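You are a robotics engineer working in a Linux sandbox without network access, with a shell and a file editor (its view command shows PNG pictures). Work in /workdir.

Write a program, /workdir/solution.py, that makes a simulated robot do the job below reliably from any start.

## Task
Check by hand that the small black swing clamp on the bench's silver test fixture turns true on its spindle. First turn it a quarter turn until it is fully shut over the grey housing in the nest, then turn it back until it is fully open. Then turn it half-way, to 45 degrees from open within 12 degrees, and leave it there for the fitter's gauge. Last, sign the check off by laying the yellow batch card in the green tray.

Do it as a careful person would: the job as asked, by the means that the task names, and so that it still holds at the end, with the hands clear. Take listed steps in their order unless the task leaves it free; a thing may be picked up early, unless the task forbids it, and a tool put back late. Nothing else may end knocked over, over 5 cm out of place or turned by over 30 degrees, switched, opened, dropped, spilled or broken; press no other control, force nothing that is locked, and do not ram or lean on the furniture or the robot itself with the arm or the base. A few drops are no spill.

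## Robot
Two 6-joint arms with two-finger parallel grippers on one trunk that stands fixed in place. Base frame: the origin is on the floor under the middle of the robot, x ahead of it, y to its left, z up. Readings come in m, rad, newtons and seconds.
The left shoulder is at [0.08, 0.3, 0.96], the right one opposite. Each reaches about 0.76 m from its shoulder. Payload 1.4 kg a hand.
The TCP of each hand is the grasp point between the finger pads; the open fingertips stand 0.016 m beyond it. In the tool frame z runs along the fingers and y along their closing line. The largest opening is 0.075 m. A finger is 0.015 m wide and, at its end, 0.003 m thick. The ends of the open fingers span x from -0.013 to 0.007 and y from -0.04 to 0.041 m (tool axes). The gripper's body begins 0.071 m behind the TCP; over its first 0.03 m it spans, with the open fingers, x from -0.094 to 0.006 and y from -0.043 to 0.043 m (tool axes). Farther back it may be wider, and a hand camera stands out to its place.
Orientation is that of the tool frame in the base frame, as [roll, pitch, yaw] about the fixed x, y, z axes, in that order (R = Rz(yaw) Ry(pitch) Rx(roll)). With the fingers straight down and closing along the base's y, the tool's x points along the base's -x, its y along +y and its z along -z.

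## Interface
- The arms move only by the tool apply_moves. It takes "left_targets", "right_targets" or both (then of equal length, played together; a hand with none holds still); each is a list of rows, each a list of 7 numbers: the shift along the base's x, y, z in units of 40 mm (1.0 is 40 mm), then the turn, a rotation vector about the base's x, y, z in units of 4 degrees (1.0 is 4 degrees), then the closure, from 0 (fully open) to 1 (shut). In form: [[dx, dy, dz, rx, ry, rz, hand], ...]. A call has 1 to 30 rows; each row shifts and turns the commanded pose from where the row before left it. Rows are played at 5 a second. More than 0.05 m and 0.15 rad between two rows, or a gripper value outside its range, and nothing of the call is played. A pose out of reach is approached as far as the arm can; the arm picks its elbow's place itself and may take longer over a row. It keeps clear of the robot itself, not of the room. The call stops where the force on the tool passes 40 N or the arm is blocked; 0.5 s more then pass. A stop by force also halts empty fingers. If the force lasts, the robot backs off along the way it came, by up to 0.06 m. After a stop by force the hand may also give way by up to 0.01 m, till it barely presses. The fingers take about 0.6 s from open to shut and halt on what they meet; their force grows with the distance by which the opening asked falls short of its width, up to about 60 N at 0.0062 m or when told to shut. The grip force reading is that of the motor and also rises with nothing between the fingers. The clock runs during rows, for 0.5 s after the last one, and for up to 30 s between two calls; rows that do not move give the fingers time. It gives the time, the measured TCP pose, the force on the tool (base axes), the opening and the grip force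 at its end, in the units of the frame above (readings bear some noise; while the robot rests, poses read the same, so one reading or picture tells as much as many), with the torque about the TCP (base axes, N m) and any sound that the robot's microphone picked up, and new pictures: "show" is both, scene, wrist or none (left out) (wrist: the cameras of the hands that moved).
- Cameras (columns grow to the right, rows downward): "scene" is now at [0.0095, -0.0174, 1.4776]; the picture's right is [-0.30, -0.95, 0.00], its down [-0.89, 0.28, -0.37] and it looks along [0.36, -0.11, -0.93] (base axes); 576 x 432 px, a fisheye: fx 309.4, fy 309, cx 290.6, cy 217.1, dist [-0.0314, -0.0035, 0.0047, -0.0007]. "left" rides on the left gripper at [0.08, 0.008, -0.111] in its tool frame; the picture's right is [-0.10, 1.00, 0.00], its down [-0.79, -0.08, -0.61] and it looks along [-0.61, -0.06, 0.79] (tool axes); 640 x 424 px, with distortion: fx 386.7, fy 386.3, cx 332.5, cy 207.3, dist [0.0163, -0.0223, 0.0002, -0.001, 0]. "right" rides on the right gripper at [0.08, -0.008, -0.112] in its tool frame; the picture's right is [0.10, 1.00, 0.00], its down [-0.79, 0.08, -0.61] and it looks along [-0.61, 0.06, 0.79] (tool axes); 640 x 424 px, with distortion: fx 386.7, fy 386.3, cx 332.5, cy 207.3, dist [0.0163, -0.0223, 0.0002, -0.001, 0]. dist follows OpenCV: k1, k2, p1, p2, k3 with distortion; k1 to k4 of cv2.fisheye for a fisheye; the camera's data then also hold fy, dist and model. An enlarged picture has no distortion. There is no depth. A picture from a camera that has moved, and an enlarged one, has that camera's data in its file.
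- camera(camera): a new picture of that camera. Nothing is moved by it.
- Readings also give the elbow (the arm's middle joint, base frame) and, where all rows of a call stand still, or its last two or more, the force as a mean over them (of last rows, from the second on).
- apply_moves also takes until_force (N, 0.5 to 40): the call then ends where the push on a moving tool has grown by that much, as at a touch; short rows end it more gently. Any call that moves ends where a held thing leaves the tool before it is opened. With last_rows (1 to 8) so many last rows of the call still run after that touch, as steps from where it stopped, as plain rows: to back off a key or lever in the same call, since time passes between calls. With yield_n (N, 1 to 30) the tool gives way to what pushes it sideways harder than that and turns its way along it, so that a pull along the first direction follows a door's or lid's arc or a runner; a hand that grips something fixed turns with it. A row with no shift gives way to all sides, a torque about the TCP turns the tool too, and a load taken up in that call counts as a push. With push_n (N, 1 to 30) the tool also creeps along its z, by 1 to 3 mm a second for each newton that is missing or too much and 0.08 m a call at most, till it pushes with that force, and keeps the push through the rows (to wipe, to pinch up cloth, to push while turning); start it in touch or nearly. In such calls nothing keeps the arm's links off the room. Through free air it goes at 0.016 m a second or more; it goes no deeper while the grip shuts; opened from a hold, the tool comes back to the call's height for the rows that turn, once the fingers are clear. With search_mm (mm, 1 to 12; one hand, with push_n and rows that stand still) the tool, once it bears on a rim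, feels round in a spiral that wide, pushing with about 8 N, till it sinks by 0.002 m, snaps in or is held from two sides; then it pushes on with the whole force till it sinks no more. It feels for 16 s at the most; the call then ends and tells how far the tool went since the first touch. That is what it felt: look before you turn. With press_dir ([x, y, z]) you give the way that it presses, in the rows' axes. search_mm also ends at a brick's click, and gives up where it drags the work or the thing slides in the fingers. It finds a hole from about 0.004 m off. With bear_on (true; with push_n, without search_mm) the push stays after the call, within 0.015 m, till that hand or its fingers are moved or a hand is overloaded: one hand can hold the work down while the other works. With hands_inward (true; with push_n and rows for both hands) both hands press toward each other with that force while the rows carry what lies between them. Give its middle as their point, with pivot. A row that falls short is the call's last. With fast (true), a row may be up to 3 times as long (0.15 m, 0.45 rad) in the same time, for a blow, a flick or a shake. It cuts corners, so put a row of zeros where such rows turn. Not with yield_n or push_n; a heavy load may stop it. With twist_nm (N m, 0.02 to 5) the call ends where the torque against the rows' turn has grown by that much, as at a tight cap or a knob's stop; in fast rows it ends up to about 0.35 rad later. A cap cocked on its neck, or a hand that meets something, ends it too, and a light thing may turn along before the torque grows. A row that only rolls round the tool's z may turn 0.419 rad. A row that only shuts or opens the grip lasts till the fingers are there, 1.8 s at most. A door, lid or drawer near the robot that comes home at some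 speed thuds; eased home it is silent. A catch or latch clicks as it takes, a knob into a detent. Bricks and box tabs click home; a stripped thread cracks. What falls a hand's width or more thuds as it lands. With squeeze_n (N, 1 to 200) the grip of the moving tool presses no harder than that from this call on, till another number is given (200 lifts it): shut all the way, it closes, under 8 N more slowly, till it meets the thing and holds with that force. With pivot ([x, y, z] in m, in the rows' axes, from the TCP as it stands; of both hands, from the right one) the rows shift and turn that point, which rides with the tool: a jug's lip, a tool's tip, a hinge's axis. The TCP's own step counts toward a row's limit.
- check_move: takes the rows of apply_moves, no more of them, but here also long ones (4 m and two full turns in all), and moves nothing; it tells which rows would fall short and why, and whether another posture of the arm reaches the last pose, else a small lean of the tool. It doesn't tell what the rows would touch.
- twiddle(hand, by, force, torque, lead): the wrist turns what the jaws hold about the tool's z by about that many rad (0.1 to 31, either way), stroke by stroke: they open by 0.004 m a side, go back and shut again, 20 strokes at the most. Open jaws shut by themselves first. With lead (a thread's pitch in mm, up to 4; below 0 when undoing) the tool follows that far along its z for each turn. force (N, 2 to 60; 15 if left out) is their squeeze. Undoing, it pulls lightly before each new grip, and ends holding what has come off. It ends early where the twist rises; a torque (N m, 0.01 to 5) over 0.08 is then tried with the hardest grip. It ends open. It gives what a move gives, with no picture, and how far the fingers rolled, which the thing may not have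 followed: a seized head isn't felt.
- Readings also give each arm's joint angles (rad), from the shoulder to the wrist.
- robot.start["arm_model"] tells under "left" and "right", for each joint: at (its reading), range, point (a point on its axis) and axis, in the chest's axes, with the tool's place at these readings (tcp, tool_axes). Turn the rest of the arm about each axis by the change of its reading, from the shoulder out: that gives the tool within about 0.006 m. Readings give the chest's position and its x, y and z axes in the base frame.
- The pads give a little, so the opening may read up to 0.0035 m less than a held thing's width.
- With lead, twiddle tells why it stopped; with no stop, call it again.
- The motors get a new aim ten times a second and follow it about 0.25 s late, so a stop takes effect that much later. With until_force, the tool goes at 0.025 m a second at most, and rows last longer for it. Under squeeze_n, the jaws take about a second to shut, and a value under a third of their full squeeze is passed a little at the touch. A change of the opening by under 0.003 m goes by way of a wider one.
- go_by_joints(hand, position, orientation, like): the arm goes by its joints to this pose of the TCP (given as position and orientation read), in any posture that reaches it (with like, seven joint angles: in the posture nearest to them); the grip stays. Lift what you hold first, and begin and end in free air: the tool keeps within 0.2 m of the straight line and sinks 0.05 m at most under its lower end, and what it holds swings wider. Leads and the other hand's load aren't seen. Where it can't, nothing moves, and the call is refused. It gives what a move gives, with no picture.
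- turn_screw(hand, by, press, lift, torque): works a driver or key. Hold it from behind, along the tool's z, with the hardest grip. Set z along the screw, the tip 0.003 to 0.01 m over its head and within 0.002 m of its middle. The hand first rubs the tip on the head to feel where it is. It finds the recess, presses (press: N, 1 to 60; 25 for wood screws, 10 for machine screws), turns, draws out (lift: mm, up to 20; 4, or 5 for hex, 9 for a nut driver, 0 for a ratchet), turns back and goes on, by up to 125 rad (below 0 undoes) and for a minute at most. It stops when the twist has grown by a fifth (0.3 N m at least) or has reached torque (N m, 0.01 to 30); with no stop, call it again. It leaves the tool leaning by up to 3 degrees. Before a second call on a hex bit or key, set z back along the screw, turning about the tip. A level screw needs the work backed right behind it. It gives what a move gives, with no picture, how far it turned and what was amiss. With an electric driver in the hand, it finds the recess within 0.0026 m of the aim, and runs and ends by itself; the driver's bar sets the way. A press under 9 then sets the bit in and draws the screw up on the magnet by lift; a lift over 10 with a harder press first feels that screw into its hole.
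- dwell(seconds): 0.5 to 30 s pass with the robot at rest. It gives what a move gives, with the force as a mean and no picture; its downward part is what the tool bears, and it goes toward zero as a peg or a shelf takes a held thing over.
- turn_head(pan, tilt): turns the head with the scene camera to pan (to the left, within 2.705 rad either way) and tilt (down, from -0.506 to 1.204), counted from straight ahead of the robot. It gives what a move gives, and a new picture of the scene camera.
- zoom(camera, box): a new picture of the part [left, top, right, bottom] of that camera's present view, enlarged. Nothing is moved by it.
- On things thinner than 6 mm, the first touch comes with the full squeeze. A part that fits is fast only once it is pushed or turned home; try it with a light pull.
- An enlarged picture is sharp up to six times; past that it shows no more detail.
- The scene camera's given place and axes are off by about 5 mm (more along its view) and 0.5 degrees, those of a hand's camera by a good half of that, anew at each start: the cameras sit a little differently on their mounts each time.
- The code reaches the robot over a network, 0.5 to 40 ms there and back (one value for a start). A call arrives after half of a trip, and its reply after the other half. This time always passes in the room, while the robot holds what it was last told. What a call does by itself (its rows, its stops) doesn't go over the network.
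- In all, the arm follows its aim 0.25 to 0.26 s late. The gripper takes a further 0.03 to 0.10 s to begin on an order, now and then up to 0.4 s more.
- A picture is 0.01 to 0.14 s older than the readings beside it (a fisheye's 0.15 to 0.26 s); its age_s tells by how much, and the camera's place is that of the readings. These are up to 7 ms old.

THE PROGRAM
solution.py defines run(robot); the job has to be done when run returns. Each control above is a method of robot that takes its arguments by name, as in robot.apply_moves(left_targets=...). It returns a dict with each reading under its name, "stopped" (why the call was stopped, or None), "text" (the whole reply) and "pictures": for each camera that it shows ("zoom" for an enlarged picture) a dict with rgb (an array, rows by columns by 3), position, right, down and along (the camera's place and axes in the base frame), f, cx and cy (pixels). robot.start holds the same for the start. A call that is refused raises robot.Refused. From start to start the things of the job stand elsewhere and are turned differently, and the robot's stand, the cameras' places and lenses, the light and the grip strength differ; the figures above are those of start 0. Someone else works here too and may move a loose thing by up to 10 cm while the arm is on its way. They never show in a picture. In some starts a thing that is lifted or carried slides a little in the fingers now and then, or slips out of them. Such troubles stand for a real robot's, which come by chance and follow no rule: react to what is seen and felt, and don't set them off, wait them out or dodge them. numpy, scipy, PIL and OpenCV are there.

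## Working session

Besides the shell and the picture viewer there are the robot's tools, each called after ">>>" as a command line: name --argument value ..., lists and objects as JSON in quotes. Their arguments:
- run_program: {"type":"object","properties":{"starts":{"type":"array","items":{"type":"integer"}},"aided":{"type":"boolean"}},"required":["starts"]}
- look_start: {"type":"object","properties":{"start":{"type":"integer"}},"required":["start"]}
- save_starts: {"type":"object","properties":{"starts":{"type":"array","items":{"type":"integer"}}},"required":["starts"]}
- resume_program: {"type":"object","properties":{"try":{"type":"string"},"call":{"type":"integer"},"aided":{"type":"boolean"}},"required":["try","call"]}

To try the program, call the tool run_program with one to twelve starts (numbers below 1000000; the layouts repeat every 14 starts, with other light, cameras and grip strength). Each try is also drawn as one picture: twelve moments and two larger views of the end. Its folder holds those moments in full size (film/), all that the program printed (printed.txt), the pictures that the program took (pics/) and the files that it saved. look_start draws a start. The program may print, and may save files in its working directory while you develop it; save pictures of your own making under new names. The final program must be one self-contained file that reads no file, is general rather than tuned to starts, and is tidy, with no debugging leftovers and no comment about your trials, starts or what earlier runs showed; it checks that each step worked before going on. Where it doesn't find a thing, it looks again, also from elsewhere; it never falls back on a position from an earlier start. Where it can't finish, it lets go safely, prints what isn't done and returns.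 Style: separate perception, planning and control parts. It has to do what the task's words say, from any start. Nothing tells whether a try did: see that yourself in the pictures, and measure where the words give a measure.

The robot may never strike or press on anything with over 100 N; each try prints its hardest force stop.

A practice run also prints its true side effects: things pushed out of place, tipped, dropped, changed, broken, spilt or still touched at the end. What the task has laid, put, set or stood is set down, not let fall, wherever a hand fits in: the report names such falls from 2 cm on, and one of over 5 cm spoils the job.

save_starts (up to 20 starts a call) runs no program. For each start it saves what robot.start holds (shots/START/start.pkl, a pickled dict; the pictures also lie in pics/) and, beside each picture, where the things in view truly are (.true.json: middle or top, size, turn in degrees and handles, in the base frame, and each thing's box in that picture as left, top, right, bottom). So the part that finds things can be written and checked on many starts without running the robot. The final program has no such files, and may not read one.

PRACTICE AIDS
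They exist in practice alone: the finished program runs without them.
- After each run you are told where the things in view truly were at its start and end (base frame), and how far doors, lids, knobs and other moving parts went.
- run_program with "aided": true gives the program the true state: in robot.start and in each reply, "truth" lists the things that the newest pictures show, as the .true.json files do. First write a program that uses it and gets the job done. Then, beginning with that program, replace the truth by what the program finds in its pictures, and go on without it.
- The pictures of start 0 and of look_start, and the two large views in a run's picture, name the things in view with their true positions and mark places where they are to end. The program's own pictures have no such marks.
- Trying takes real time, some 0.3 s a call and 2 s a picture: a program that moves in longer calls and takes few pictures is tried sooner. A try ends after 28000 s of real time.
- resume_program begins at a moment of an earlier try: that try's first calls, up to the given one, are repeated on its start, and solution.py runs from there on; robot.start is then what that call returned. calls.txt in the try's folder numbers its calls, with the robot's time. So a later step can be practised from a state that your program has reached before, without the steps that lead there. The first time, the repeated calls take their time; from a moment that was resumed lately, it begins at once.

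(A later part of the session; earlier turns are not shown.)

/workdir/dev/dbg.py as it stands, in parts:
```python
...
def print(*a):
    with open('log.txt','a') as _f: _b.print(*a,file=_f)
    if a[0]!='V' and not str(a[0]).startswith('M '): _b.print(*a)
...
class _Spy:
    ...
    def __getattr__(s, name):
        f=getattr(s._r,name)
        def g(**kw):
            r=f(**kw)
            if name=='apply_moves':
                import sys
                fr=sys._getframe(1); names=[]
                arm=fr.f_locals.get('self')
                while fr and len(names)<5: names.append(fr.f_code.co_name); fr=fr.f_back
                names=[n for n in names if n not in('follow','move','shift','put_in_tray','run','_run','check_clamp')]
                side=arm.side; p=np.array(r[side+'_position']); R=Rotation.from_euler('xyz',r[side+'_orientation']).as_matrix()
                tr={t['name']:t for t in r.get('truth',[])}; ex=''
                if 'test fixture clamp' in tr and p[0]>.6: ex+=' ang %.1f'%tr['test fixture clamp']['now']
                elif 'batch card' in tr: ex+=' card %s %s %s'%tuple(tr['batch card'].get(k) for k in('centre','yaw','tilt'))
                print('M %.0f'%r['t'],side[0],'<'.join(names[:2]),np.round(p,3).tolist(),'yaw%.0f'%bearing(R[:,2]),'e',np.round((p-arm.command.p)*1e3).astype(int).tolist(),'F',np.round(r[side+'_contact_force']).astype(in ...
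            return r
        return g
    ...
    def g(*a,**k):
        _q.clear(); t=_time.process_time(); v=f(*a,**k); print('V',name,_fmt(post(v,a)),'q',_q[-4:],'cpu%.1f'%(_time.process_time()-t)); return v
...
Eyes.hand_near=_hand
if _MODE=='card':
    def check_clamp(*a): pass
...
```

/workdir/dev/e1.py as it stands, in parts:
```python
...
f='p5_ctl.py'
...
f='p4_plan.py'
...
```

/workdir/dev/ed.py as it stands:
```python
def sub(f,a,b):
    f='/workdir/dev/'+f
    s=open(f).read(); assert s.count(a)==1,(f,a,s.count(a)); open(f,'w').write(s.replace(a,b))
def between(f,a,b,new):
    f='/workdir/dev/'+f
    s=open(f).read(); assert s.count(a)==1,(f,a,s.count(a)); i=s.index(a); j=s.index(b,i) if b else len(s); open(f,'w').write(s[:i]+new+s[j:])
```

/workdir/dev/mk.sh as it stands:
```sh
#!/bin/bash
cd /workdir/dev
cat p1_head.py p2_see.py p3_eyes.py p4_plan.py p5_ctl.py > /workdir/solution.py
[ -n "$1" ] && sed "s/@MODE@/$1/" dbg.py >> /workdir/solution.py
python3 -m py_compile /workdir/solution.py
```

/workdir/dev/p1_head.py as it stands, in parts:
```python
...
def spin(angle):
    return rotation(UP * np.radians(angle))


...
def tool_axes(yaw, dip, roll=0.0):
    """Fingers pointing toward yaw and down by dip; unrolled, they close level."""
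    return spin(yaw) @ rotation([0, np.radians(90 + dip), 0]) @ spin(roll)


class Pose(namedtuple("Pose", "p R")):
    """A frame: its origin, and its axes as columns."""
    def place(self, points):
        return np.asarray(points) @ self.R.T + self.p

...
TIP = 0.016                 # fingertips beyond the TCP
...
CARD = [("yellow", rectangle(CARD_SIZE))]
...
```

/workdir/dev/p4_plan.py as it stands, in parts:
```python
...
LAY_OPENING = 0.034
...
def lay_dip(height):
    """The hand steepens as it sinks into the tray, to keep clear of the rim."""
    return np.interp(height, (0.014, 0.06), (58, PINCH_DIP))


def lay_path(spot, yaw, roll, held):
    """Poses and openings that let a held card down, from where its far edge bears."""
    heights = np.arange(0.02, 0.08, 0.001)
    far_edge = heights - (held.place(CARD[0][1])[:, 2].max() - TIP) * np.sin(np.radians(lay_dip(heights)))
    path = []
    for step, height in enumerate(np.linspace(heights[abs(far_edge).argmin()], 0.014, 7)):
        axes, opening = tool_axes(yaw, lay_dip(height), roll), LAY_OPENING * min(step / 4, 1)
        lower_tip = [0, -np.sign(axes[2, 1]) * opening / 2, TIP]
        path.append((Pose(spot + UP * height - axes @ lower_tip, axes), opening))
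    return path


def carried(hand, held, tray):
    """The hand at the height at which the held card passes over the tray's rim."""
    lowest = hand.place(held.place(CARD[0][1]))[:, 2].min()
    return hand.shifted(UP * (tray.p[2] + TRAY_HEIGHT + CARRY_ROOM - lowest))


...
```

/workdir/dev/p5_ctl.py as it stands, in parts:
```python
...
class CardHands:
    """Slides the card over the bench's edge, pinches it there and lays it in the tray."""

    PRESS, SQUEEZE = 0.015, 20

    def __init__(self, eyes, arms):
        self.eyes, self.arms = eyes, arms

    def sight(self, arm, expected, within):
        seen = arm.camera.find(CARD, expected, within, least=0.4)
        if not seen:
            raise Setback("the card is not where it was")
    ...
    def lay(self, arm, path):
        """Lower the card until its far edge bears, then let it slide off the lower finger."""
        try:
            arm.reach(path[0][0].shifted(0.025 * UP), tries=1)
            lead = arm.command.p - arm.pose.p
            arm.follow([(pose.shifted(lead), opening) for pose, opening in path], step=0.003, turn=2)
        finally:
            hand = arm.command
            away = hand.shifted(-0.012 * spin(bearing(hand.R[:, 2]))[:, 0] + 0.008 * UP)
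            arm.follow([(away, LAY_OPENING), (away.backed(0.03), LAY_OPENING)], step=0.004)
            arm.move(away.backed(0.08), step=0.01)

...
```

```bash
cd /workdir/runs; grep -n "" 031_start103/log.txt | tail -50 | cut -c1-260; echo; grep -n "" 031_start101/log.txt | tail -22 | cut -c1-260; ls 031_start103 031_start103/film; tail -20 031_start103/calls.txt | cut -c1-200
```

```text
136:V card_near (0.349 0.104 0.889 h35.1 t0.0) q [0.72] cpu0.2
137:M 245 l drag<slide [0.366, 0.111, 0.891] yaw-28 e [34, -17, 21] F [6, -3, 6] Tz 0.01 w 0.0 el1.98     card [0.357, 0.098, 0.88] -145.0 0
138:V card_near (0.347 0.104 0.889 h35.0 t0.0) q [0.71] cpu0.2
139:M 247 l slide [0.369, 0.11, 0.893] yaw-27 e [3, -1, 23] F [-5, 2, 11] Tz 0.06 w 0.0 el1.83     card [0.357, 0.098, 0.88] -145.0 0
140:M 249 l slide [0.366, 0.11, 0.925] yaw-28 e [0, -1, -5] F [-1, 0, -2] Tz -0.02 w 0.0 el1.69     card [0.357, 0.098, 0.88] -145.0 0
141:M 251 l rest [0.367, 0.11, 1.001] yaw-28 e [1, -1, -3] F [-2, 1, -2] Tz 0.0 w 0.0 el1.40     card [0.357, 0.098, 0.88] -145.0 0
142:M 256 l travel<rest [0.237, 0.507, 1.049] yaw52 e [3, 0, 0] F [3, 1, 1] Tz 0.11 w 0.0 el1.57     card [0.357, 0.098, 0.88] -145.0 0
143:V tray (0.464 -0.190 0.889 h82.4 t0.1) q [0.84, 0.84, 0.84] cpu0.2
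144:V survey [(0.347 0.105 0.890 h35.0 t0.0) (0.464 -0.190 0.889 h82.4 t0.1) (0.310 0.105 0.890 h0.0 t0.0)] q [0.84, 0.84, 0.84] cpu0.7
145:V plan_lay [[[0.428, -0.143, 0.958] -66.488 0.006] [0.009, 0.064] 30.979] q [] cpu1.1
146:V plan_pick [-0.025 []] q [] cpu1.1
147:V plan_lay [[[0.428, -0.225, 0.957] 31.220 0.019] [-0.019, 0.062] -38.979] q [] cpu1.0
148:V plan_pick [0.034 [[-0.001, -0.06, -0.0]]] q [] cpu1.1
149:M 264 l travel<pinch [0.35, 0.302, 0.995] yaw52 e [97, 210, 9] F [4, -1, 3] Tz 0.01 w 0.0497 el1.89     card [0.357, 0.098, 0.88] -145.0 0
150:M 268 l travel<pinch [0.254, 0.088, 0.988] yaw4 e [1, -3, 1] F [1, 1, 0] Tz -0.04 w 0.0497 el2.19     card [0.357, 0.098, 0.88] -145.0 0
151:M 269 l pinch<transfer [0.253, 0.087, 0.958] yaw4 e [0, -4, 2] F [0, 0, 2] Tz 0.0 w 0.0497 el2.26     card [0.357, 0.098, 0.88] -145.0 0
152:V find [(0.371 0.106 0.883 h35.1 t2.5) [-2.3, -2.6, -1.2] 0.649] q [1.0, 0.68, 1.0, 0.67] cpu1.1
153:M 273 l reach<pinch [0.277, 0.093, 0.891] yaw4 e [1, -4, 3] F [0, 1, 0] Tz 0.0 w 0.0497 el2.46     card [0.357, 0.098, 0.88] -145.0 0
154:V card_near (0.347 0.104 0.890 h35.0 t0.0) q [0.9] cpu0.1
155:V hand_near (0.257 0.095 0.897 h93.8 t65.7) q [0.42] cpu0.1
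156:V miss [5. 3. 0.]
157:M 275 l reach<pinch [0.294, 0.093, 0.889] yaw5 e [0, 0, 2] F [-1, 2, 1] Tz 0.02 w 0.0497 el2.45     card [0.357, 0.098, 0.88] -145.0 0
158:V card_near (0.347 0.104 0.890 h35.0 t0.0) q [0.85] cpu0.2
159:V hand_near (0.275 0.095 0.896 h94.2 t65.5) q [0.45] cpu0.1
160:V miss [1. 0. 0.]
161:M 276 l reach<pinch [0.303, 0.089, 0.889] yaw4 e [0, -1, 2] F [-2, -1, 0] Tz 0.01 w 0.0497 el2.44     card [0.357, 0.098, 0.88] -145.0 0
162:M 280 l set_jaws<pinch [0.307, 0.088, 0.901] yaw5 e [4, -2, 14] F [0, 0, 3] Tz -0.03 w 0.0022 el2.43     card [0.364, 0.099, 0.892] -144.0 9
163:M 283 l transfer [0.319, 0.089, 0.949] yaw4 e [1, 0, -3] F [-1, 0, -2] Tz 0.05 w 0.0 el2.33     card [0.371, 0.098, 0.923] -143.0 24
164:M 287 l transfer [0.372, 0.09, 1.037] yaw4 e [-1, 1, 0] F [-3, 2, -1] Tz 0.1 w 0.0 el2.07     card [0.425, 0.099, 1.013] -143.0 24
165:V sees_held_card True q [] cpu0.0
166:V held_card (0.423 0.107 1.013 h37.1 t22.6) q [0.87, 0.87] cpu0.3
167:V tray (0.464 -0.190 0.889 h82.4 t0.1) q [0.78, 0.78, 0.78, 0.78] cpu0.3
168:V plan_lay [[[0.448, -0.144, 0.953] -73.319 0.007] [0.009, 0.076] 30.465] q [] cpu1.0
169:M 294 l go_over<carry [0.449, -0.145, 1.046] yaw-73 e [1, -1, 4] F [-3, 3, 0] Tz 0.01 w 0.0 el1.61     card [0.467, -0.209, 1.033] 141.0 23
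170:V sees_held_card True q [] cpu0.0
171:V held_card None q [0.54, 0.53] cpu0.3
172:V tray (0.463 -0.190 0.889 h82.5 t0.0) q [0.41, 0.43, 0.46] cpu0.2
173:V sees_held_card True q [] cpu0.0
174:V tray_has_moved False q [] cpu0.0
175:M 297 l reach<lay [0.45, -0.147, 0.982] yaw-73 e [2, -3, 7] F [1, -1, 2] Tz 0.0 w 0.0 el1.75     card [0.467, -0.209, 0.967] 140.0 23
176:M 303 l lay<transfer [0.456, -0.163, 0.922] yaw-73 e [4, -2, 6] F [-3, 4, -2] Tz -0.01 w 0.0341 el0.98     card [0.482, -0.23, 0.884] 117.0 0
177:M 306 l lay<transfer [0.447, -0.14, 0.945] yaw-73 e [2, -7, -6] F [3, -5, 0] Tz 0.05 w 0.0341 el1.08     card [0.482, -0.23, 0.884] 117.0 0
178:M 308 l lay<transfer [0.44, -0.113, 0.986] yaw-73 e [3, -4, -7] F [2, -3, 0] Tz 0.07 w 0.0341 el1.10     card [0.482, -0.23, 0.884] 117.0 0
179:M 309 l rest [0.439, -0.111, 0.996] yaw-73 e [2, -3, -8] F [0, 0, -2] Tz 0.05 w 0.0341 el1.06     card [0.482, -0.23, 0.884] 117.0 0
180:M 313 l travel<rest [0.493, 0.289, 1.022] yaw-21 e [259, -218, -27] F [7, 0, 2] Tz -0.06 w 0.0341 el1.27     card [0.482, -0.23, 0.884] 117.0 0
181:M 318 l travel<rest [0.238, 0.505, 1.05] yaw49 e [5, -1, 1] F [3, 2, 2] Tz -0.02 w 0.0341 el1.57     card [0.482, -0.23, 0.884] 117.0 0
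182:V tray (0.464 -0.190 0.889 h82.4 t0.1) q [0.84, 0.84, 0.84] cpu0.2
183:V survey [(0.472 -0.223 0.894 h116.7 t0.1) (0.464 -0.190 0.889 h82.4 t0.1) (0.388 -0.213 0.894 h-6.7 t0.0)] q [0.84, 0.84, 0.84] cpu0.7
184:The card lies in the tray.
185:Done.

165:M 297 r transfer [0.361, -0.058, 1.019] yaw-4 e [-2, -6, -1] F [-1, -3, -1] Tz -0.02 w 0.0 el2.02     card [0.405, -0.074, 1.0] -71.0 25
166:V sees_held_card True q [] cpu0.0
167:V held_card (0.401 -0.076 1.013 h108.7 t25.1) q [0.87, 0.87] cpu0.2
168:V tray (0.477 -0.314 0.892 h100.3 t0.2) q [0.93, 0.94, 0.94, 0.93] cpu0.3
169:V plan_lay [[[0.448, -0.296, 0.939] -17.689 0.026] [0.014, 0.048] -112.949] q [] cpu0.9
170:M 303 r go_over<carry [0.446, -0.297, 1.024] yaw-18 e [-2, -1, -5] F [-1, 0, -2] Tz -0.05 w 0.0 el2.20     card [0.481, -0.32, 1.0] -86.0 34
171:V sees_held_card True q [] cpu0.0
172:V held_card None q [0.28] cpu0.1
173:V tray None q [0.37, 0.32, 0.1] cpu0.2
174:V sees_held_card True q [] cpu0.0
175:V tray_has_moved False q [] cpu0.0
176:M 306 r reach<lay [0.452, -0.295, 0.972] yaw-17 e [2, 1, 3] F [0, 0, 2] Tz 0.02 w 0.0 el2.36     card [0.487, -0.319, 0.949] -86.0 32
177:M 310 r lay<transfer [0.45, -0.299, 0.935] yaw-18 e [-15, 4, 21] F [-6, -2, -1] Tz 0.03 w 0.0109 el2.36     card [0.485, -0.319, 0.908] -86.0 38
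178:M 313 r lay<transfer [0.465, -0.304, 0.916] yaw-17 e [0, -1, 1] F [-2, -1, -1] Tz -0.03 w 0.0341 el2.01     card [0.493, -0.318, 0.884] -94.0 0
179:M 317 r lay<transfer [0.438, -0.295, 0.942] yaw-18 e [0, -1, -6] F [0, -1, -2] Tz 0.07 w 0.0341 el2.02     card [0.493, -0.318, 0.884] -94.0 0
180:M 318 r lay<transfer [0.414, -0.288, 0.984] yaw-18 e [1, -2, -6] F [0, -1, -3] Tz 0.04 w 0.0341 el1.96     card [0.493, -0.318, 0.884] -94.0 0
181:M 320 r rest [0.415, -0.288, 0.999] yaw-18 e [2, -2, -5] F [0, 0, -3] Tz 0.06 w 0.0341 el1.91     card [0.493, -0.318, 0.884] -94.0 0
182:M 324 r travel<rest [0.234, -0.509, 1.048] yaw-51 e [1, -2, 0] F [0, 1, -1] Tz -0.02 w 0.0341 el1.57     card [0.493, -0.318, 0.884] -94.0 0
183:V tray (0.476 -0.314 0.892 h100.3 t0.2) q [1.0, 1.0, 1.0] cpu0.2
184:V survey [(0.489 -0.320 0.899 h85.9 t0.1) (0.476 -0.314 0.892 h100.3 t0.2) (0.400 -0.338 0.899 h11.2 t0.0)] q [1.0, 1.0, 1.0] cpu0.7
185:The card lies in the tray.
186:Done.
031_start103:
calls.txt
film
film.png
log.txt
pics
printed.txt
solution.py

031_start103/film:
00_0s.png
01_15s.png
02_38s.png
03_58s.png
04_83s.png
05_108s.png
06_140s.png
07_177s.png
08_216s.png
09_242s.png
10_287s.png
11_318s.png
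148 280.3 s apply_moves
149 282.8 s apply_moves
150 287.1 s apply_moves
151 287.1 s camera
152 287.1 s camera
153 287.2 s zoom
154 293.5 s apply_moves
155 293.5 s camera
156 293.5 s camera
157 293.6 s zoom
158 294.1 s camera
159 296.7 s apply_moves
160 303.0 s apply_moves
161 306.1 s apply_moves
162 308.1 s apply_moves
163 309.0 s apply_moves
164 313.3 s apply_moves
165 317.6 s apply_moves
166 317.6 s camera
167 317.7 s zoom
```

```bash
cd /workdir/dev; cat > /tmp/e.py <<'EOF'
from ed import *
between('p4_plan.py','def lay_path(spot','def carried(','''def lay_path(spot, yaw, roll, held):
    """Poses and openings that tip a held card down about its far edge; the jaws open only at the bottom."""
    heights, length = np.arange(0.02, 0.08, 0.001), held.place(CARD[0][1])[:, 2].max() - TIP
    touch = heights[abs(heights - length * np.sin(np.radians(lay_dip(heights)))).argmin()]
    path = []
    for height, share in zip(np.r_[np.linspace(touch, 0.024, 5), 0.019, 0.014], (0, 0, 0, 0, 0, 0.5, 1)):
        axes, opening = tool_axes(yaw, lay_dip(height), roll), LAY_OPENING * share
        lower_tip = spot + spin(yaw) @ [height ** 2 / (2 * length), 0, height]
        path.append((Pose(lower_tip - axes @ [0, -np.sign(axes[2, 1]) * opening / 2, TIP], axes), opening))
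    return path


''')
sub('p5_ctl.py',"for pose, opening in path], step=0.003, turn=2)","for pose, opening in path],\n                       step=0.003, turn=2, squeeze_n=self.EASED_SQUEEZE)")
sub('p5_ctl.py',"PRESS, SQUEEZE = 0.015, 20","PRESS, SQUEEZE, EASED_SQUEEZE = 0.015, 20, 8")
sub('dbg.py',"""        def g(**kw):
            r=f(**kw)
""","""        def g(**kw):
            import sys
            key=[k for k in kw if k.endswith('_targets')]
            if _MODE=='fine' and key and len(kw[key[0]])>4 and sys._getframe(2).f_code.co_name=='lay':
                rows=kw[key[0]]; arm=sys._getframe(1).f_locals['self']
                for i in range(0,len(rows),4):
                    r=f(**dict(kw,**{key[0]:rows[i:i+4]}))
                    tr={t['name']:t for t in r.get('truth',[])}; sd=arm.side
                    R=Rotation.from_euler('xyz',r[sd+'_orientation']).as_matrix()
                    print('M fine',r[sd+'_position'],'dip%.0f'%np.degrees(np.arcsin(-R[2,2])),'F',np.round(r[sd+'_contact_force']).astype(int).tolist(),'w',r[sd+'_width'],r['stopped'] or '',[tr[n].get(k) for n in tr if n=='batch card' for k in('centre','yaw','tilt')])
                    if r['stopped']: break
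                return r
            r=f(**kw)
""")
sub('dbg.py',"if _MODE=='card':","if _MODE in('card','fine'):")
EOF
cat ed.py; PYTHONPATH=. python3 /tmp/e.py; sed -n '/^def lay_path/,/^def carried/p' p4_plan.py; ./mk.sh fine
```

```text
def sub(f,a,b):
    f='/workdir/dev/'+f
    s=open(f).read(); assert s.count(a)==1,(f,a,s.count(a)); open(f,'w').write(s.replace(a,b))
def between(f,a,b,new):
    f='/workdir/dev/'+f
    s=open(f).read(); assert s.count(a)==1,(f,a,s.count(a)); i=s.index(a); j=s.index(b,i) if b else len(s); open(f,'w').write(s[:i]+new+s[j:])
def lay_path(spot, yaw, roll, held):
    """Poses and openings that tip a held card down about its far edge; the jaws open only at the bottom."""
    heights, length = np.arange(0.02, 0.08, 0.001), held.place(CARD[0][1])[:, 2].max() - TIP
    touch = heights[abs(heights - length * np.sin(np.radians(lay_dip(heights)))).argmin()]
    path = []
    for height, share in zip(np.r_[np.linspace(touch, 0.024, 5), 0.019, 0.014], (0, 0, 0, 0, 0, 0.5, 1)):
        axes, opening = tool_axes(yaw, lay_dip(height), roll), LAY_OPENING * share
        lower_tip = spot + spin(yaw) @ [height ** 2 / (2 * length), 0, height]
        path.append((Pose(lower_tip - axes @ [0, -np.sign(axes[2, 1]) * opening / 2, TIP], axes), opening))
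    return path


def carried(hand, held, tray):
```

>>> run_program --starts '[103,101,33,4]' --aided true

```text
start 103: the program ran to its end; ended at 118 s after 81 calls; force stops 0; side effects: none; picture: runs/032_start103/film.png
truly, at the start (base frame, m): test fixture clamp middle [0.738, 0.187, 1.064], turned to 0.0 degrees (shut 90.0, open 0.0); batch card middle [0.452, 0.101, 0.88], turned -144.0 degrees; green pass tray middle [0.473, -0.199, 0.902], turned -98.0 degrees; terminal block middle [0.65, 0.315, 0.893], turned -87.0 degrees; terminal block middle [0.645, 0.225, 0.893], turned -114.0 degrees; top drawer middle [0.552, -0.505, 0.676], slid to 0.0 (shut 0.0, open 0.42); switch housing middle [0.648, 0.5, 0.892], turned -87.0 degrees; terminal block middle [0.669, -0.196, 0.905], turned -87.0 degrees; switch housing middle [0.682, -0.217, 0.896], turned -87.0 degrees
truly, at the end (base frame, m): test fixture clamp middle [0.738, 0.187, 1.064], turned to 0.0 degrees (shut 90.0, open 0.0); batch card middle [0.488, -0.212, 0.884], turned 136.0 degrees; green pass tray middle [0.475, -0.2, 0.902], turned -97.0 degrees; switch housing middle [0.648, 0.5, 0.892], turned -87.0 degrees
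truly, parts that move: test fixture clamp turns from 90 (shut) to 0 (open) degrees: 0 at the start, 0 to 0 on the way, 0 at the end; top drawer slides from 0 (shut) to 420 (open) mm: 0 at the start, 0 to 0 on the way, 0 at the end; test fixture tilting table turns from 0 (shut) to 65 (open) degrees: 0 at the start, 0 to 0 on the way, 0 at the end; test fixture clamp pad slides from 0 (shut) to 3 (open) mm: -0 at the start, -0 to -0 on the way, -0 at the end; press ram slides from -1 (shut) to 52 (open) mm: -0 at the start, -0 to -0 on the way, -0 at the end
The card lies in the tray.
Done.

start 101: the program ran to its end; ended at 116 s after 81 calls; force stops 0; side effects: none; picture: runs/032_start101/film.png
truly, at the start (base frame, m): test fixture clamp middle [0.738, 0.137, 1.064], turned to 0.0 degrees (shut 90.0, open 0.0); batch card middle [0.418, -0.078, 0.88], turned -68.0 degrees; green pass tray middle [0.478, -0.313, 0.902], turned 100.0 degrees; terminal block middle [0.65, 0.201, 0.893], turned -87.0 degrees; terminal block middle [0.645, 0.111, 0.893], turned -114.0 degrees; top drawer middle [0.552, -0.555, 0.676], slid to 0.0 (shut 0.0, open 0.42); terminal block middle [0.669, -0.31, 0.905], turned -87.0 degrees; switch housing middle [0.682, -0.331, 0.896], turned -87.0 degrees; switch housing middle [0.648, 0.45, 0.892], turned -87.0 degrees; switch housing middle [0.682, -0.187, 0.896], turned -90.0 degrees; terminal block middle [0.67, -0.165, 0.905], turned -90.0 degrees
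truly, at the end (base frame, m): test fixture clamp middle [0.738, 0.137, 1.064], turned to 0.0 degrees (shut 90.0, open 0.0); batch card middle [0.498, -0.319, 0.884], turned -93.0 degrees; green pass tray middle [0.478, -0.313, 0.902], turned 100.0 degrees; switch housing middle [0.648, 0.45, 0.892], turned -87.0 degrees
truly, parts that move: test fixture clamp turns from 90 (shut) to 0 (open) degrees: 0 at the start, 0 to 0 on the way, 0 at the end; top drawer slides from 0 (shut) to 420 (open) mm: 0 at the start, 0 to 0 on the way, 0 at the end; test fixture tilting table turns from 0 (shut) to 65 (open) degrees: 0 at the start, 0 to 0 on the way, 0 at the end; test fixture clamp pad slides from 0 (shut) to 3 (open) mm: -0 at the start, -0 to -0 on the way, -0 at the end; test fixture clamp spindle slides from 0 (shut) to 8 (open) mm: 0 at the start, 0 to 0 on the way, 0 at the end
The card lies in the tray.
Done.

start 33: the program ran to its end; ended at 117 s after 81 calls; force stops 0; side effects: none; picture: runs/032_start33/film.png
truly, at the start (base frame, m): test fixture clamp middle [0.738, 0.187, 1.064], turned to 0.0 degrees (shut 90.0, open 0.0); batch card middle [0.452, 0.101, 0.88], turned -144.0 degrees; green pass tray middle [0.473, -0.199, 0.902], turned -98.0 degrees; terminal block middle [0.65, 0.315, 0.893], turned -87.0 degrees; terminal block middle [0.645, 0.225, 0.893], turned -114.0 degrees; top drawer middle [0.552, -0.505, 0.676], slid to 0.0 (shut 0.0, open 0.42); switch housing middle [0.648, 0.5, 0.892], turned -87.0 degrees; terminal block middle [0.669, -0.196, 0.905], turned -87.0 degrees; switch housing middle [0.682, -0.217, 0.896], turned -87.0 degrees
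truly, at the end (base frame, m): test fixture clamp middle [0.738, 0.187, 1.064], turned to 0.0 degrees (shut 90.0, open 0.0); batch card middle [0.495, -0.176, 0.884], turned 145.0 degrees; green pass tray middle [0.474, -0.2, 0.902], turned -98.0 degrees
truly, parts that move: test fixture clamp turns from 90 (shut) to 0 (open) degrees: 0 at the start, 0 to 0 on the way, 0 at the end; top drawer slides from 0 (shut) to 420 (open) mm: 0 at the start, 0 to 0 on the way, 0 at the end; test fixture tilting table turns from 0 (shut) to 65 (open) degrees: 0 at the start, 0 to 0 on the way, 0 at the end; test fixture clamp pad slides from 0 (shut) to 3 (open) mm: -0 at the start, -0 to -0 on the way, -0 at the end; press ram slides from -1 (shut) to 52 (open) mm: -0 at the start, -0 to -0 on the way, -0 at the end
The card lies in the tray.
Done.

start 4: the program ran to its end; ended at 441 s after 263 calls; force stops 0; side effects: none; picture: runs/032_start4/film.png
truly, at the start (base frame, m): test fixture clamp middle [0.738, 0.287, 1.064], turned to 0.0 degrees (shut 90.0, open 0.0); batch card middle [0.533, 0.107, 0.88], turned -44.0 degrees; green pass tray middle [0.461, -0.198, 0.902], turned -179.0 degrees; top drawer middle [0.552, -0.405, 0.676], slid to 0.0 (shut 0.0, open 0.42); terminal block middle [0.645, 0.284, 0.893], turned -114.0 degrees; terminal block middle [0.65, 0.374, 0.893], turned -87.0 degrees; terminal block middle [0.67, 0.008, 0.905], turned -90.0 degrees; switch housing middle [0.682, -0.158, 0.896], turned -87.0 degrees; terminal block middle [0.669, -0.137, 0.905], turned -87.0 degrees
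truly, at the end (base frame, m): test fixture clamp middle [0.738, 0.287, 1.064], turned to 0.0 degrees (shut 90.0, open 0.0); batch card middle [0.62, 0.163, 0.88], turned -43.0 degrees; green pass tray middle [0.461, -0.198, 0.902], turned -179.0 degrees
truly, parts that move: test fixture clamp turns from 90 (shut) to 0 (open) degrees: 0 at the start, 0 to 0 on the way, 0 at the end; top drawer slides from 0 (shut) to 420 (open) mm: 0 at the start, 0 to 0 on the way, 0 at the end; test fixture tilting table turns from 0 (shut) to 65 (open) degrees: 0 at the start, 0 to 0 on the way, 0 at the end; station button slides from 0 (shut) to 4 (open) mm: -0 at the start, -0 to -0 on the way, -0 at the end; index button slides from 0 (shut) to 4 (open) mm: -0 at the start, -0 to -0 on the way, -0 at the end; test fixture clamp pad slides from 0 (shut) to 3 (open) mm: -0 at the start, -0 to -0 on the way, -0 at the end; test fixture clamp spindle slides from 0 (shut) to 8 (open) mm: 0 at the start, 0 to 0 on the way, 0 at the end; test button slides from 0 (shut) to 4 (open) mm: -0 at the start, -0 to -0 on the way, -0 at the end
Trying again: the card is not where it was
Stopped, as the card did not get into the tray. Not done: shut the clamp, open the clamp, set the clamp half-way, lay the card in the tray.
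```

```bash
cd /workdir/runs; grep -n "" 032_start4/log.txt | head -90 | cut -c1-230; for s in 103 101 33; do echo; grep -E "fine|<lay|lay<" 032_start$s/log.txt | cut -c1-200; done
```

```text
1:M 2 l rest<withdraw [0.297, 0.245, 1.0] yaw-166 e [-2, 1, -4] F [0, -1, -2] Tz 0.01 w 0.0751 el1.68     card [0.533, 0.107, 0.88] -44.0 0
2:M 6 l travel<rest [0.232, 0.506, 1.046] yaw51 e [-1, -1, -4] F [0, -2, -3] Tz 0.08 w 0.0751 el1.59     card [0.533, 0.107, 0.88] -44.0 0
3:M 8 r rest<withdraw [0.293, -0.379, 1.0] yaw-137 e [-1, 0, -5] F [0, 0, -2] Tz -0.04 w 0.0751 el1.68     card [0.533, 0.107, 0.88] -44.0 0
4:M 11 r travel<rest [0.233, -0.505, 1.044] yaw-50 e [-1, 1, -5] F [0, 0, 0] Tz 0.06 w 0.0751 el1.59     card [0.533, 0.107, 0.88] -44.0 0
5:V tray (0.462 -0.208 0.882 h0.8 t0.3) q [1.0, 1.0, 1.0] cpu0.2
6:V survey [(0.534 0.095 0.881 h136.1 t0.1) (0.462 -0.208 0.882 h0.8 t0.3) (0.322 0.095 0.881 h0.0 t0.0)] q [1.0, 1.0, 1.0] cpu0.5
7:V tray (0.462 -0.208 0.882 h0.8 t0.2) q [1.0, 1.0, 0.99] cpu0.2
8:V survey [(0.534 0.095 0.882 h136.1 t0.1) (0.462 -0.208 0.882 h0.8 t0.2) (0.321 0.092 0.882 h0.8 t0.0)] q [1.0, 1.0, 0.99] cpu0.5
9:V plan_lay [[[0.401, -0.158, 0.949] -35.647 0.014] [-0.023, 0.06] 131.379] q [] cpu0.8
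10:V plan_pick [0.174 [[-0.179, -0.002, 0.0]]] q [] cpu0.9
11:V plan_lay [[[0.406, -0.214, 0.95] 20.881 0.024] [0.012, 0.062] -139.379] q [] cpu0.8
12:V plan_pick [0.216 [[-0.178, -0.082, -0.0]]] q [] cpu0.8
13:M 24 l travel<slide [0.558, 0.1, 0.989] yaw-26 e [-2, 1, 4] F [-6, 4, -2] Tz -0.02 w 0.05 el0.62     card [0.533, 0.107, 0.88] -44.0 0
14:M 26 l slide [0.56, 0.1, 0.938] yaw-26 e [1, 1, -7] F [7, -3, 0] Tz 0.05 w 0.023 el0.91     card [0.594, 0.169, 0.88] -44.0 0
15:V find [None [-3.6, 2.2, -2.6] 0.685] q [0.29, 0.13, 0.16, 0.14] cpu0.9
16:Trying again: the card is not where it was
17:M 28 l rest [0.542, 0.106, 0.993] yaw-26 e [1, 0, -12] F [1, 1, -2] Tz 0.0 w 0.0 el0.77     card [0.594, 0.169, 0.88] -44.0 0
18:M 35 l travel<rest [0.237, 0.508, 1.05] yaw50 e [3, 1, 1] F [2, 1, 2] Tz 0.01 w 0.0 el1.57     card [0.594, 0.169, 0.88] -44.0 0
19:V tray (0.462 -0.208 0.882 h0.8 t0.3) q [1.0, 1.0, 1.0] cpu0.1
20:V survey [(0.596 0.157 0.881 h136.1 t0.1) (0.462 -0.208 0.882 h0.8 t0.3) (0.321 0.153 0.881 h0.8 t0.0)] q [1.0, 1.0, 1.0] cpu0.5
21:V plan_lay [[[0.401, -0.163, 0.949] -35.645 0.014] [-0.023, 0.06] 131.307] q [] cpu0.8
22:V plan_pick [0.236 [[-0.241, -0.003, 0.0]]] q [] cpu0.8
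23:V plan_lay [[[0.406, -0.214, 0.95] 20.873 0.024] [0.012, 0.062] -139.307] q [] cpu0.7
24:V plan_pick [0.337 [[-0.239, -0.143, -0.0]]] q [] cpu0.8
25:M 44 l travel<slide [0.615, 0.162, 0.987] yaw-18 e [-2, 2, 3] F [-3, 2, 0] Tz 0.05 w 0.0497 el0.83     ang 0.0
26:M 47 l slide [0.616, 0.161, 0.938] yaw-18 e [-1, 1, -6] F [-9, 2, -4] Tz 0.0 w 0.0054 el1.04     ang 0.0
27:V find [(0.595 0.167 0.878 h136.2 t1.7) [-3.6, 2.2, -2.6] 0.685] q [1.0, 1.0, 1.0, 1.0] cpu0.6
28:M 49 l reach<slide [0.617, 0.168, 0.912] yaw-18 e [-1, -2, -2] F [5, -2, -1] Tz 0.02 w 0.0 el1.17     ang 0.0
29:V find [(0.597 0.170 0.878 h136.3 t1.6) [-3.6, 2.2, -2.6] 0.685] q [1.0, 0.62, 1.0, 0.49] cpu0.7
30:V card_near (0.596 0.157 0.881 h136.1 t0.1) q [0.94] cpu0.1
31:M 51 l reach<press [0.619, 0.174, 0.901] yaw-18 e [0, -2, 3] F [1, -1, 1] Tz 0.03 w 0.0 el1.22     ang 0.0
32:M 52 l press<slide [0.62, 0.174, 0.899] yaw-18 e [0, -1, 5] F [1, 0, 2] Tz 0.07 w 0.0 el1.22     ang 0.0
33:M 53 l press<slide [0.619, 0.174, 0.896] yaw-18 e [0, -1, 6] F [-1, 0, 1] Tz 0.06 w 0.0 el1.24     ang 0.0
34:M 54 l press<slide [0.62, 0.174, 0.895] yaw-18 e [1, -1, 9] F [-1, 0, 1] Tz 0.0 w 0.0 el1.24     ang 0.0
35:M 55 l press<slide [0.625, 0.173, 0.893] yaw-18 e [6, -3, 19] F [0, 0, 3] Tz 0.03 w 0.0 el1.26     ang 0.0
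36:V card_near (0.600 0.156 0.881 h136.1 t0.1) q [0.86] cpu0.1
37:M 58 l drag<slide [0.595, 0.172, 0.892] yaw-18 e [16, -3, 18] F [5, -1, 2] Tz -0.07 w 0.0 el1.52     card [0.599, 0.168, 0.88] -44.0 0
38:V card_near (0.601 0.156 0.881 h136.2 t0.1) q [0.76] cpu0.1
39:M 59 l slide [0.602, 0.171, 0.892] yaw-18 e [7, -2, 18] F [-4, 2, 2] Tz -0.05 w 0.0 el1.44     ang 0.0
40:M 61 l slide [0.594, 0.173, 0.924] yaw-18 e [-1, 1, -10] F [0, 0, -1] Tz -0.09 w 0.0 el1.29     card [0.604, 0.167, 0.88] -44.0 0
41:M 63 l rest [0.596, 0.172, 1.003] yaw-18 e [1, 0, -2] F [-5, 2, -2] Tz -0.03 w 0.0 el0.98     card [0.604, 0.167, 0.88] -44.0 0
42:M 69 l travel<rest [0.235, 0.504, 1.048] yaw49 e [1, -2, -1] F [2, 2, 2] Tz -0.03 w 0.0 el1.59     card [0.604, 0.167, 0.88] -44.0 0
43:V tray (0.462 -0.208 0.882 h0.8 t0.3) q [0.99, 0.99, 0.99] cpu0.1
44:V survey [(0.605 0.155 0.881 h136.2 t0.1) (0.462 -0.208 0.882 h0.8 t0.3) (0.321 0.155 0.881 h0.0 t0.0)] q [0.99, 0.99, 0.99] cpu0.4
45:V plan_lay [[[0.411, -0.158, 0.949] -35.647 0.014] [-0.023, 0.06] 132.239] q [] cpu0.7
46:V plan_pick [0.243 [[-0.25, 0.0, 0.0]]] q [] cpu0.7
47:V plan_lay [[[0.406, -0.224, 0.95] 28.870 0.024] [0.012, 0.062] -140.239] q [] cpu0.7
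48:V plan_pick [0.345 [[-0.25, -0.14, -0.0]]] q [] cpu0.7
49:M 75 l travel<slide [0.532, 0.378, 1.027] yaw6 e [-96, 220, 44] F [-10, 0, -6] Tz 0.04 w 0.0497 el1.03     card [0.604, 0.167, 0.88] -44.0 0
50:M 79 l travel<slide [0.625, 0.159, 0.988] yaw-18 e [-2, 1, 5] F [-5, 1, -2] Tz 0.04 w 0.0497 el0.69     ang 0.0
51:M 82 l slide [0.627, 0.156, 0.941] yaw-18 e [-1, -1, -3] F [11, -3, 2] Tz 0.05 w 0.0085 el0.92     ang 0.0
52:V find [(0.605 0.165 0.879 h136.3 t1.6) [-3.6, 2.2, -2.6] 0.685] q [1.0, 1.0, 1.0, 1.0] cpu0.6
53:M 84 l reach<slide [0.626, 0.168, 0.905] yaw-18 e [-2, -2, -6] F [6, -1, 1] Tz 0.04 w 0.0009 el1.08     ang 0.0
54:V find [(0.606 0.168 0.879 h136.5 t1.6) [-3.6, 2.2, -2.6] 0.685] q [0.98, 0.56, 0.65, 0.57] cpu1.0
55:V card_near (0.605 0.154 0.881 h136.2 t0.1) q [0.92] cpu0.1
56:M 86 l reach<press [0.63, 0.17, 0.9] yaw-18 e [-1, -3, -2] F [4, -1, 1] Tz 0.02 w 0.0009 el1.13     ang 0.0
57:M 87 l press<slide [0.629, 0.171, 0.896] yaw-18 e [-2, -2, -2] F [5, -2, 0] Tz 0.04 w 0.0009 el1.14     ang 0.0
58:M 88 l press<slide [0.63, 0.171, 0.894] yaw-18 e [-1, -3, 0] F [3, -1, 0] Tz 0.0 w 0.0009 el1.15     ang 0.0
59:M 89 l press<slide [0.631, 0.171, 0.894] yaw-18 e [0, -2, 4] F [3, -1, 2] Tz 0.06 w 0.0009 el1.16     ang 0.0
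60:M 90 l press<slide [0.637, 0.169, 0.893] yaw-17 e [6, -4, 15] F [5, 0, 2] Tz 0.05 w 0.0009 el1.18     ang 0.0
61:V card_near (0.612 0.153 0.881 h136.4 t0.1) q [0.85] cpu0.1
62:M 92 l drag<slide [0.603, 0.171, 0.892] yaw-18 e [12, -3, 14] F [5, -1, 2] Tz -0.03 w 0.0009 el1.46     ang 0.0
63:V card_near (0.610 0.153 0.881 h136.4 t0.1) q [0.78] cpu0.1
64:M 94 l slide [0.608, 0.169, 0.892] yaw-18 e [5, -2, 14] F [-7, 2, 2] Tz -0.03 w 0.0009 el1.40     ang 0.0
65:M 96 l slide [0.602, 0.17, 0.927] yaw-19 e [-2, -1, -11] F [-2, 0, -3] Tz -0.04 w 0.0009 el1.24     ang 0.0
66:M 98 l rest [0.603, 0.17, 1.002] yaw-18 e [0, -1, -2] F [-1, 1, -1] Tz -0.07 w 0.0009 el0.95     ang 0.0
67:M 104 l travel<rest [0.236, 0.507, 1.049] yaw50 e [3, 0, 0] F [2, -1, -1] Tz 0.05 w 0.0009 el1.57     card [0.612, 0.165, 0.88] -44.0 0
68:V tray (0.462 -0.208 0.882 h0.8 t0.3) q [1.0, 1.0, 1.0] cpu0.2
69:V survey [(0.614 0.152 0.881 h136.4 t0.1) (0.462 -0.208 0.882 h0.8 t0.3) (0.321 0.149 0.881 h0.8 t0.0)] q [1.0, 1.0, 1.0] cpu0.5
70:V plan_lay [[[0.421, -0.158, 0.949] -35.643 0.014] [-0.023, 0.06] 131.669] q [] cpu0.8
71:V plan_pick [0.255 [[-0.259, -0.003, 0.0]]] q [] cpu0.8
72:V plan_lay [[[0.406, -0.214, 0.95] 20.873 0.024] [0.012, 0.062] -139.669] q [] cpu0.8
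73:V plan_pick [0.356 [[-0.257, -0.143, -0.0]]] q [] cpu0.8
74:M 111 l travel<slide [0.528, 0.39, 1.032] yaw8 e [-107, 234, 49] F [-8, -1, -4] Tz -0.01 w 0.0502 el0.97     card [0.612, 0.165, 0.88] -44.0 0
75:M 114 l travel<slide [0.633, 0.155, 0.988] yaw-18 e [-2, -1, 4] F [-6, 2, -2] Tz 0.01 w 0.0502 el0.55     ang 0.0
76:M 118 l slide [0.635, 0.154, 0.936] yaw-18 e [0, -2, -7] F [-7, 2, -3] Tz -0.06 w 0.0 el0.84     ang 0.0
77:V find [(0.613 0.164 0.879 h136.5 t1.7) [-3.6, 2.2, -2.6] 0.685] q [1.0, 1.0, 1.0, 0.56] cpu0.6
78:M 120 l reach<slide [0.633, 0.167, 0.908] yaw-18 e [-2, -1, -9] F [4, -2, 0] Tz 0.0 w 0.0 el1.02     ang 0.0
79:V find [(0.615 0.166 0.879 h136.7 t1.6) [-3.6, 2.2, -2.6] 0.685] q [0.98, 0.46, 0.99, 0.51] cpu0.7
80:V card_near (0.613 0.152 0.881 h136.4 t0.1) q [0.95] cpu0.1
81:M 122 l reach<press [0.638, 0.167, 0.905] yaw-18 e [-1, -4, 1] F [5, 0, 1] Tz -0.02 w 0.0 el1.04     ang 0.0
82:M 123 l press<slide [0.639, 0.167, 0.903] yaw-18 e [0, -4, 3] F [4, -2, 1] Tz 0.03 w 0.0 el1.05     ang 0.0
83:M 124 l press<slide [0.638, 0.167, 0.9] yaw-18 e [0, -4, 3] F [2, -1, 1] Tz 0.01 w 0.0 el1.07     ang 0.0
84:M 125 l press<slide [0.638, 0.167, 0.898] yaw-18 e [0, -3, 5] F [1, -2, 2] Tz 0.03 w 0.0 el1.08     ang 0.0
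85:M 126 l press<slide [0.639, 0.167, 0.894] yaw-18 e [0, -3, 6] F [2, -2, 2] Tz 0.02 w 0.0 el1.09     ang 0.0
86:M 126 l press<slide [0.64, 0.167, 0.893] yaw-18 e [1, -4, 9] F [1, -1, 2] Tz 0.02 w 0.0 el1.10     ang 0.0
87:M 127 l press<slide [0.647, 0.166, 0.893] yaw-18 e [8, -5, 20] F [4, 0, 4] Tz 0.04 w 0.0 el1.12     ang 0.0
88:V card_near (0.621 0.150 0.881 h136.6 t0.1) q [0.82] cpu0.1
89:M 130 l drag<slide [0.614, 0.166, 0.892] yaw-18 e [16, -4, 19] F [6, -1, 3] Tz -0.14 w 0.0 el1.41     ang 0.0
90:V card_near (0.621 0.151 0.881 h136.7 t0.1) q [0.75] cpu0.1

M 91 l reach<lay [0.455, -0.149, 0.983] yaw-74 e [-1, -2, 8] F [0, 0, 2] Tz 0.04 w 0.0 el1.72     card [0.471, -0.211, 0.969] 140.0 23
M fine [0.4543, -0.1481, 0.9718] dip26 F [0, -1, 1] w 0.0  [[0.471, -0.21, 0.958], 140.0, 23]
M fine [0.4532, -0.1478, 0.9605] dip26 F [0, 0, 2] w 0.0  [[0.47, -0.209, 0.947], 140.0, 23]
M fine [0.4523, -0.1441, 0.9463] dip28 F [-5, 4, 0] w 0.0  [[0.47, -0.204, 0.929], 141.0, 26]
M fine [0.4532, -0.1436, 0.9449] dip34 F [1, 1, 1] w 0.0  [[0.473, -0.201, 0.922], 142.0, 31]
M fine [0.454, -0.1443, 0.9463] dip35 F [-5, 5, 0] w 0.0  [[0.473, -0.202, 0.923], 142.0, 32]
M fine [0.4561, -0.1488, 0.9531] dip39 F [-4, 4, 1] w 0.0  [[0.476, -0.205, 0.926], 143.0, 35]
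M fine [0.46, -0.155, 0.9596] dip42 F [1, 0, 4] w 0.0  [[0.48, -0.21, 0.929], 144.0, 38]
M fine [0.4553, -0.1464, 0.9242] dip54 F [-8, 10, -2] w 0.0169  [[0.483, -0.211, 0.902], 139.0, 17]
M fine [0.4579, -0.1531, 0.9227] dip58 F [-4, 5, -2] w 0.0337  [[0.488, -0.212, 0.884], 136.0, 0]
M fine [0.4533, -0.143, 0.9188] dip59 F [8, -9, 0] w 0.0337  [[0.488, -0.212, 0.884], 136.0, 0]
M fine [0.4514, -0.1378, 0.932] dip59 F [7, -9, 1] w 0.0337  [[0.488, -0.212, 0.884], 136.0, 0]
M fine [0.4501, -0.1302, 0.9457] dip58 F [5, -4, 0] w 0.0337  [[0.488, -0.212, 0.884], 136.0, 0]
M fine [0.4501, -0.1301, 0.9457] dip58 F [4, -5, 1] w 0.0337  [[0.488, -0.212, 0.884], 136.0, 0]
M 109 l lay<transfer [0.441, -0.104, 0.985] yaw-73 e [0, -3, -6] F [5, -6, 0] Tz 0.0 w 0.0337 el1.13     card [0.488, -0.212, 0.884] 136.0 0

M 92 r reach<lay [0.463, -0.293, 0.972] yaw-17 e [1, 1, 5] F [-1, 1, 2] Tz -0.01 w 0.0 el2.32     card [0.499, -0.316, 0.948] -86.0 32
M fine [0.4614, -0.2942, 0.9592] dip32 F [0, 1, 3] w 0.0  [[0.498, -0.317, 0.936], -86.0, 32]
M fine [0.4606, -0.2955, 0.9474] dip33 F [-1, 0, 2] w 0.0  [[0.497, -0.318, 0.924], -86.0, 33]
M fine [0.4585, -0.2965, 0.9377] dip33 F [2, 1, 1] w 0.0  [[0.495, -0.32, 0.914], -87.0, 33]
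M fine [0.4611, -0.2973, 0.9416] dip37 F [-4, -1, 0] w 0.0  [[0.496, -0.32, 0.916], -87.0, 35]
M fine [0.4652, -0.2969, 0.944] dip41 F [-4, 1, 4] w 0.0  [[0.499, -0.32, 0.918], -88.0, 38]
M fine [0.4575, -0.2972, 0.9191] dip50 F [-3, 0, -1] w 0.0059  [[0.497, -0.321, 0.901], -90.0, 20]
M fine [0.463, -0.2988, 0.9161] dip56 F [-3, 0, 0] w 0.0288  [[0.498, -0.319, 0.884], -93.0, 0]
M fine [0.4651, -0.3003, 0.9151] dip57 F [-4, 0, 0] w 0.0338  [[0.498, -0.319, 0.884], -93.0, 0]
M fine [0.4577, -0.296, 0.9203] dip58 F [7, 1, -1] w 0.0338  [[0.498, -0.319, 0.884], -93.0, 0]
M fine [0.4474, -0.2937, 0.9304] dip59 F [0, 0, -2] w 0.0338  [[0.498, -0.319, 0.884], -93.0, 0]
M fine [0.439, -0.2923, 0.9412] dip59 F [0, -1, -2] w 0.0338  [[0.498, -0.319, 0.884], -93.0, 0]
M fine [0.4391, -0.2923, 0.9412] dip59 F [1, -1, -2] w 0.0338  [[0.498, -0.319, 0.884], -93.0, 0]
M 110 r lay<transfer [0.414, -0.284, 0.985] yaw-18 e [0, -2, -5] F [0, -1, -2] Tz 0.09 w 0.0338 el1.96     card [0.498, -0.319, 0.884] -93.0 0

M 91 l reach<lay [0.458, -0.116, 0.981] yaw-65 e [-1, -1, 8] F [0, -1, 2] Tz 0.06 w 0.0 el1.83     card [0.481, -0.172, 0.967] 148.0 24
M fine [0.4574, -0.1153, 0.9694] dip27 F [0, 0, 3] w 0.0  [[0.48, -0.171, 0.956], 148.0, 24]
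M fine [0.4573, -0.1152, 0.9574] dip27 F [1, 0, 3] w 0.0  [[0.48, -0.171, 0.944], 148.0, 24]
M fine [0.4534, -0.1126, 0.9417] dip29 F [-4, 4, -1] w 0.0  [[0.477, -0.166, 0.926], 148.0, 26]
M fine [0.4562, -0.1129, 0.9436] dip34 F [-2, 3, 1] w 0.0  [[0.481, -0.165, 0.922], 150.0, 31]
M fine [0.4596, -0.1188, 0.9523] dip39 F [-7, 7, 2] w 0.0  [[0.484, -0.169, 0.927], 151.0, 35]
M fine [0.458, -0.1148, 0.9287] dip49 F [-2, 3, 0] w 0.0071  [[0.488, -0.171, 0.912], 147.0, 26]
M fine [0.4589, -0.118, 0.9193] dip56 F [-8, 9, -2] w 0.0279  [[0.495, -0.176, 0.884], 145.0, 0]
M fine [0.4598, -0.1209, 0.9193] dip57 F [-4, 4, -1] w 0.034  [[0.495, -0.176, 0.884], 145.0, 0]
M fine [0.4548, -0.1131, 0.9178] dip58 F [5, -5, 0] w 0.034  [[0.495, -0.176, 0.884], 145.0, 0]
M fine [0.4515, -0.1065, 0.9305] dip58 F [3, -5, -1] w 0.034  [[0.495, -0.176, 0.884], 145.0, 0]
M fine [0.4487, -0.099, 0.9435] dip58 F [4, -5, 0] w 0.034  [[0.495, -0.176, 0.884], 145.0, 0]
M fine [0.4487, -0.099, 0.9434] dip58 F [3, -4, 0] w 0.034  [[0.495, -0.176, 0.884], 145.0, 0]
M 108 l lay<transfer [0.438, -0.074, 0.985] yaw-65 e [0, -2, -5] F [3, -3, 1] Tz 0.02 w 0.034 el1.33     card [0.495, -0.176, 0.884] 145.0 0
```

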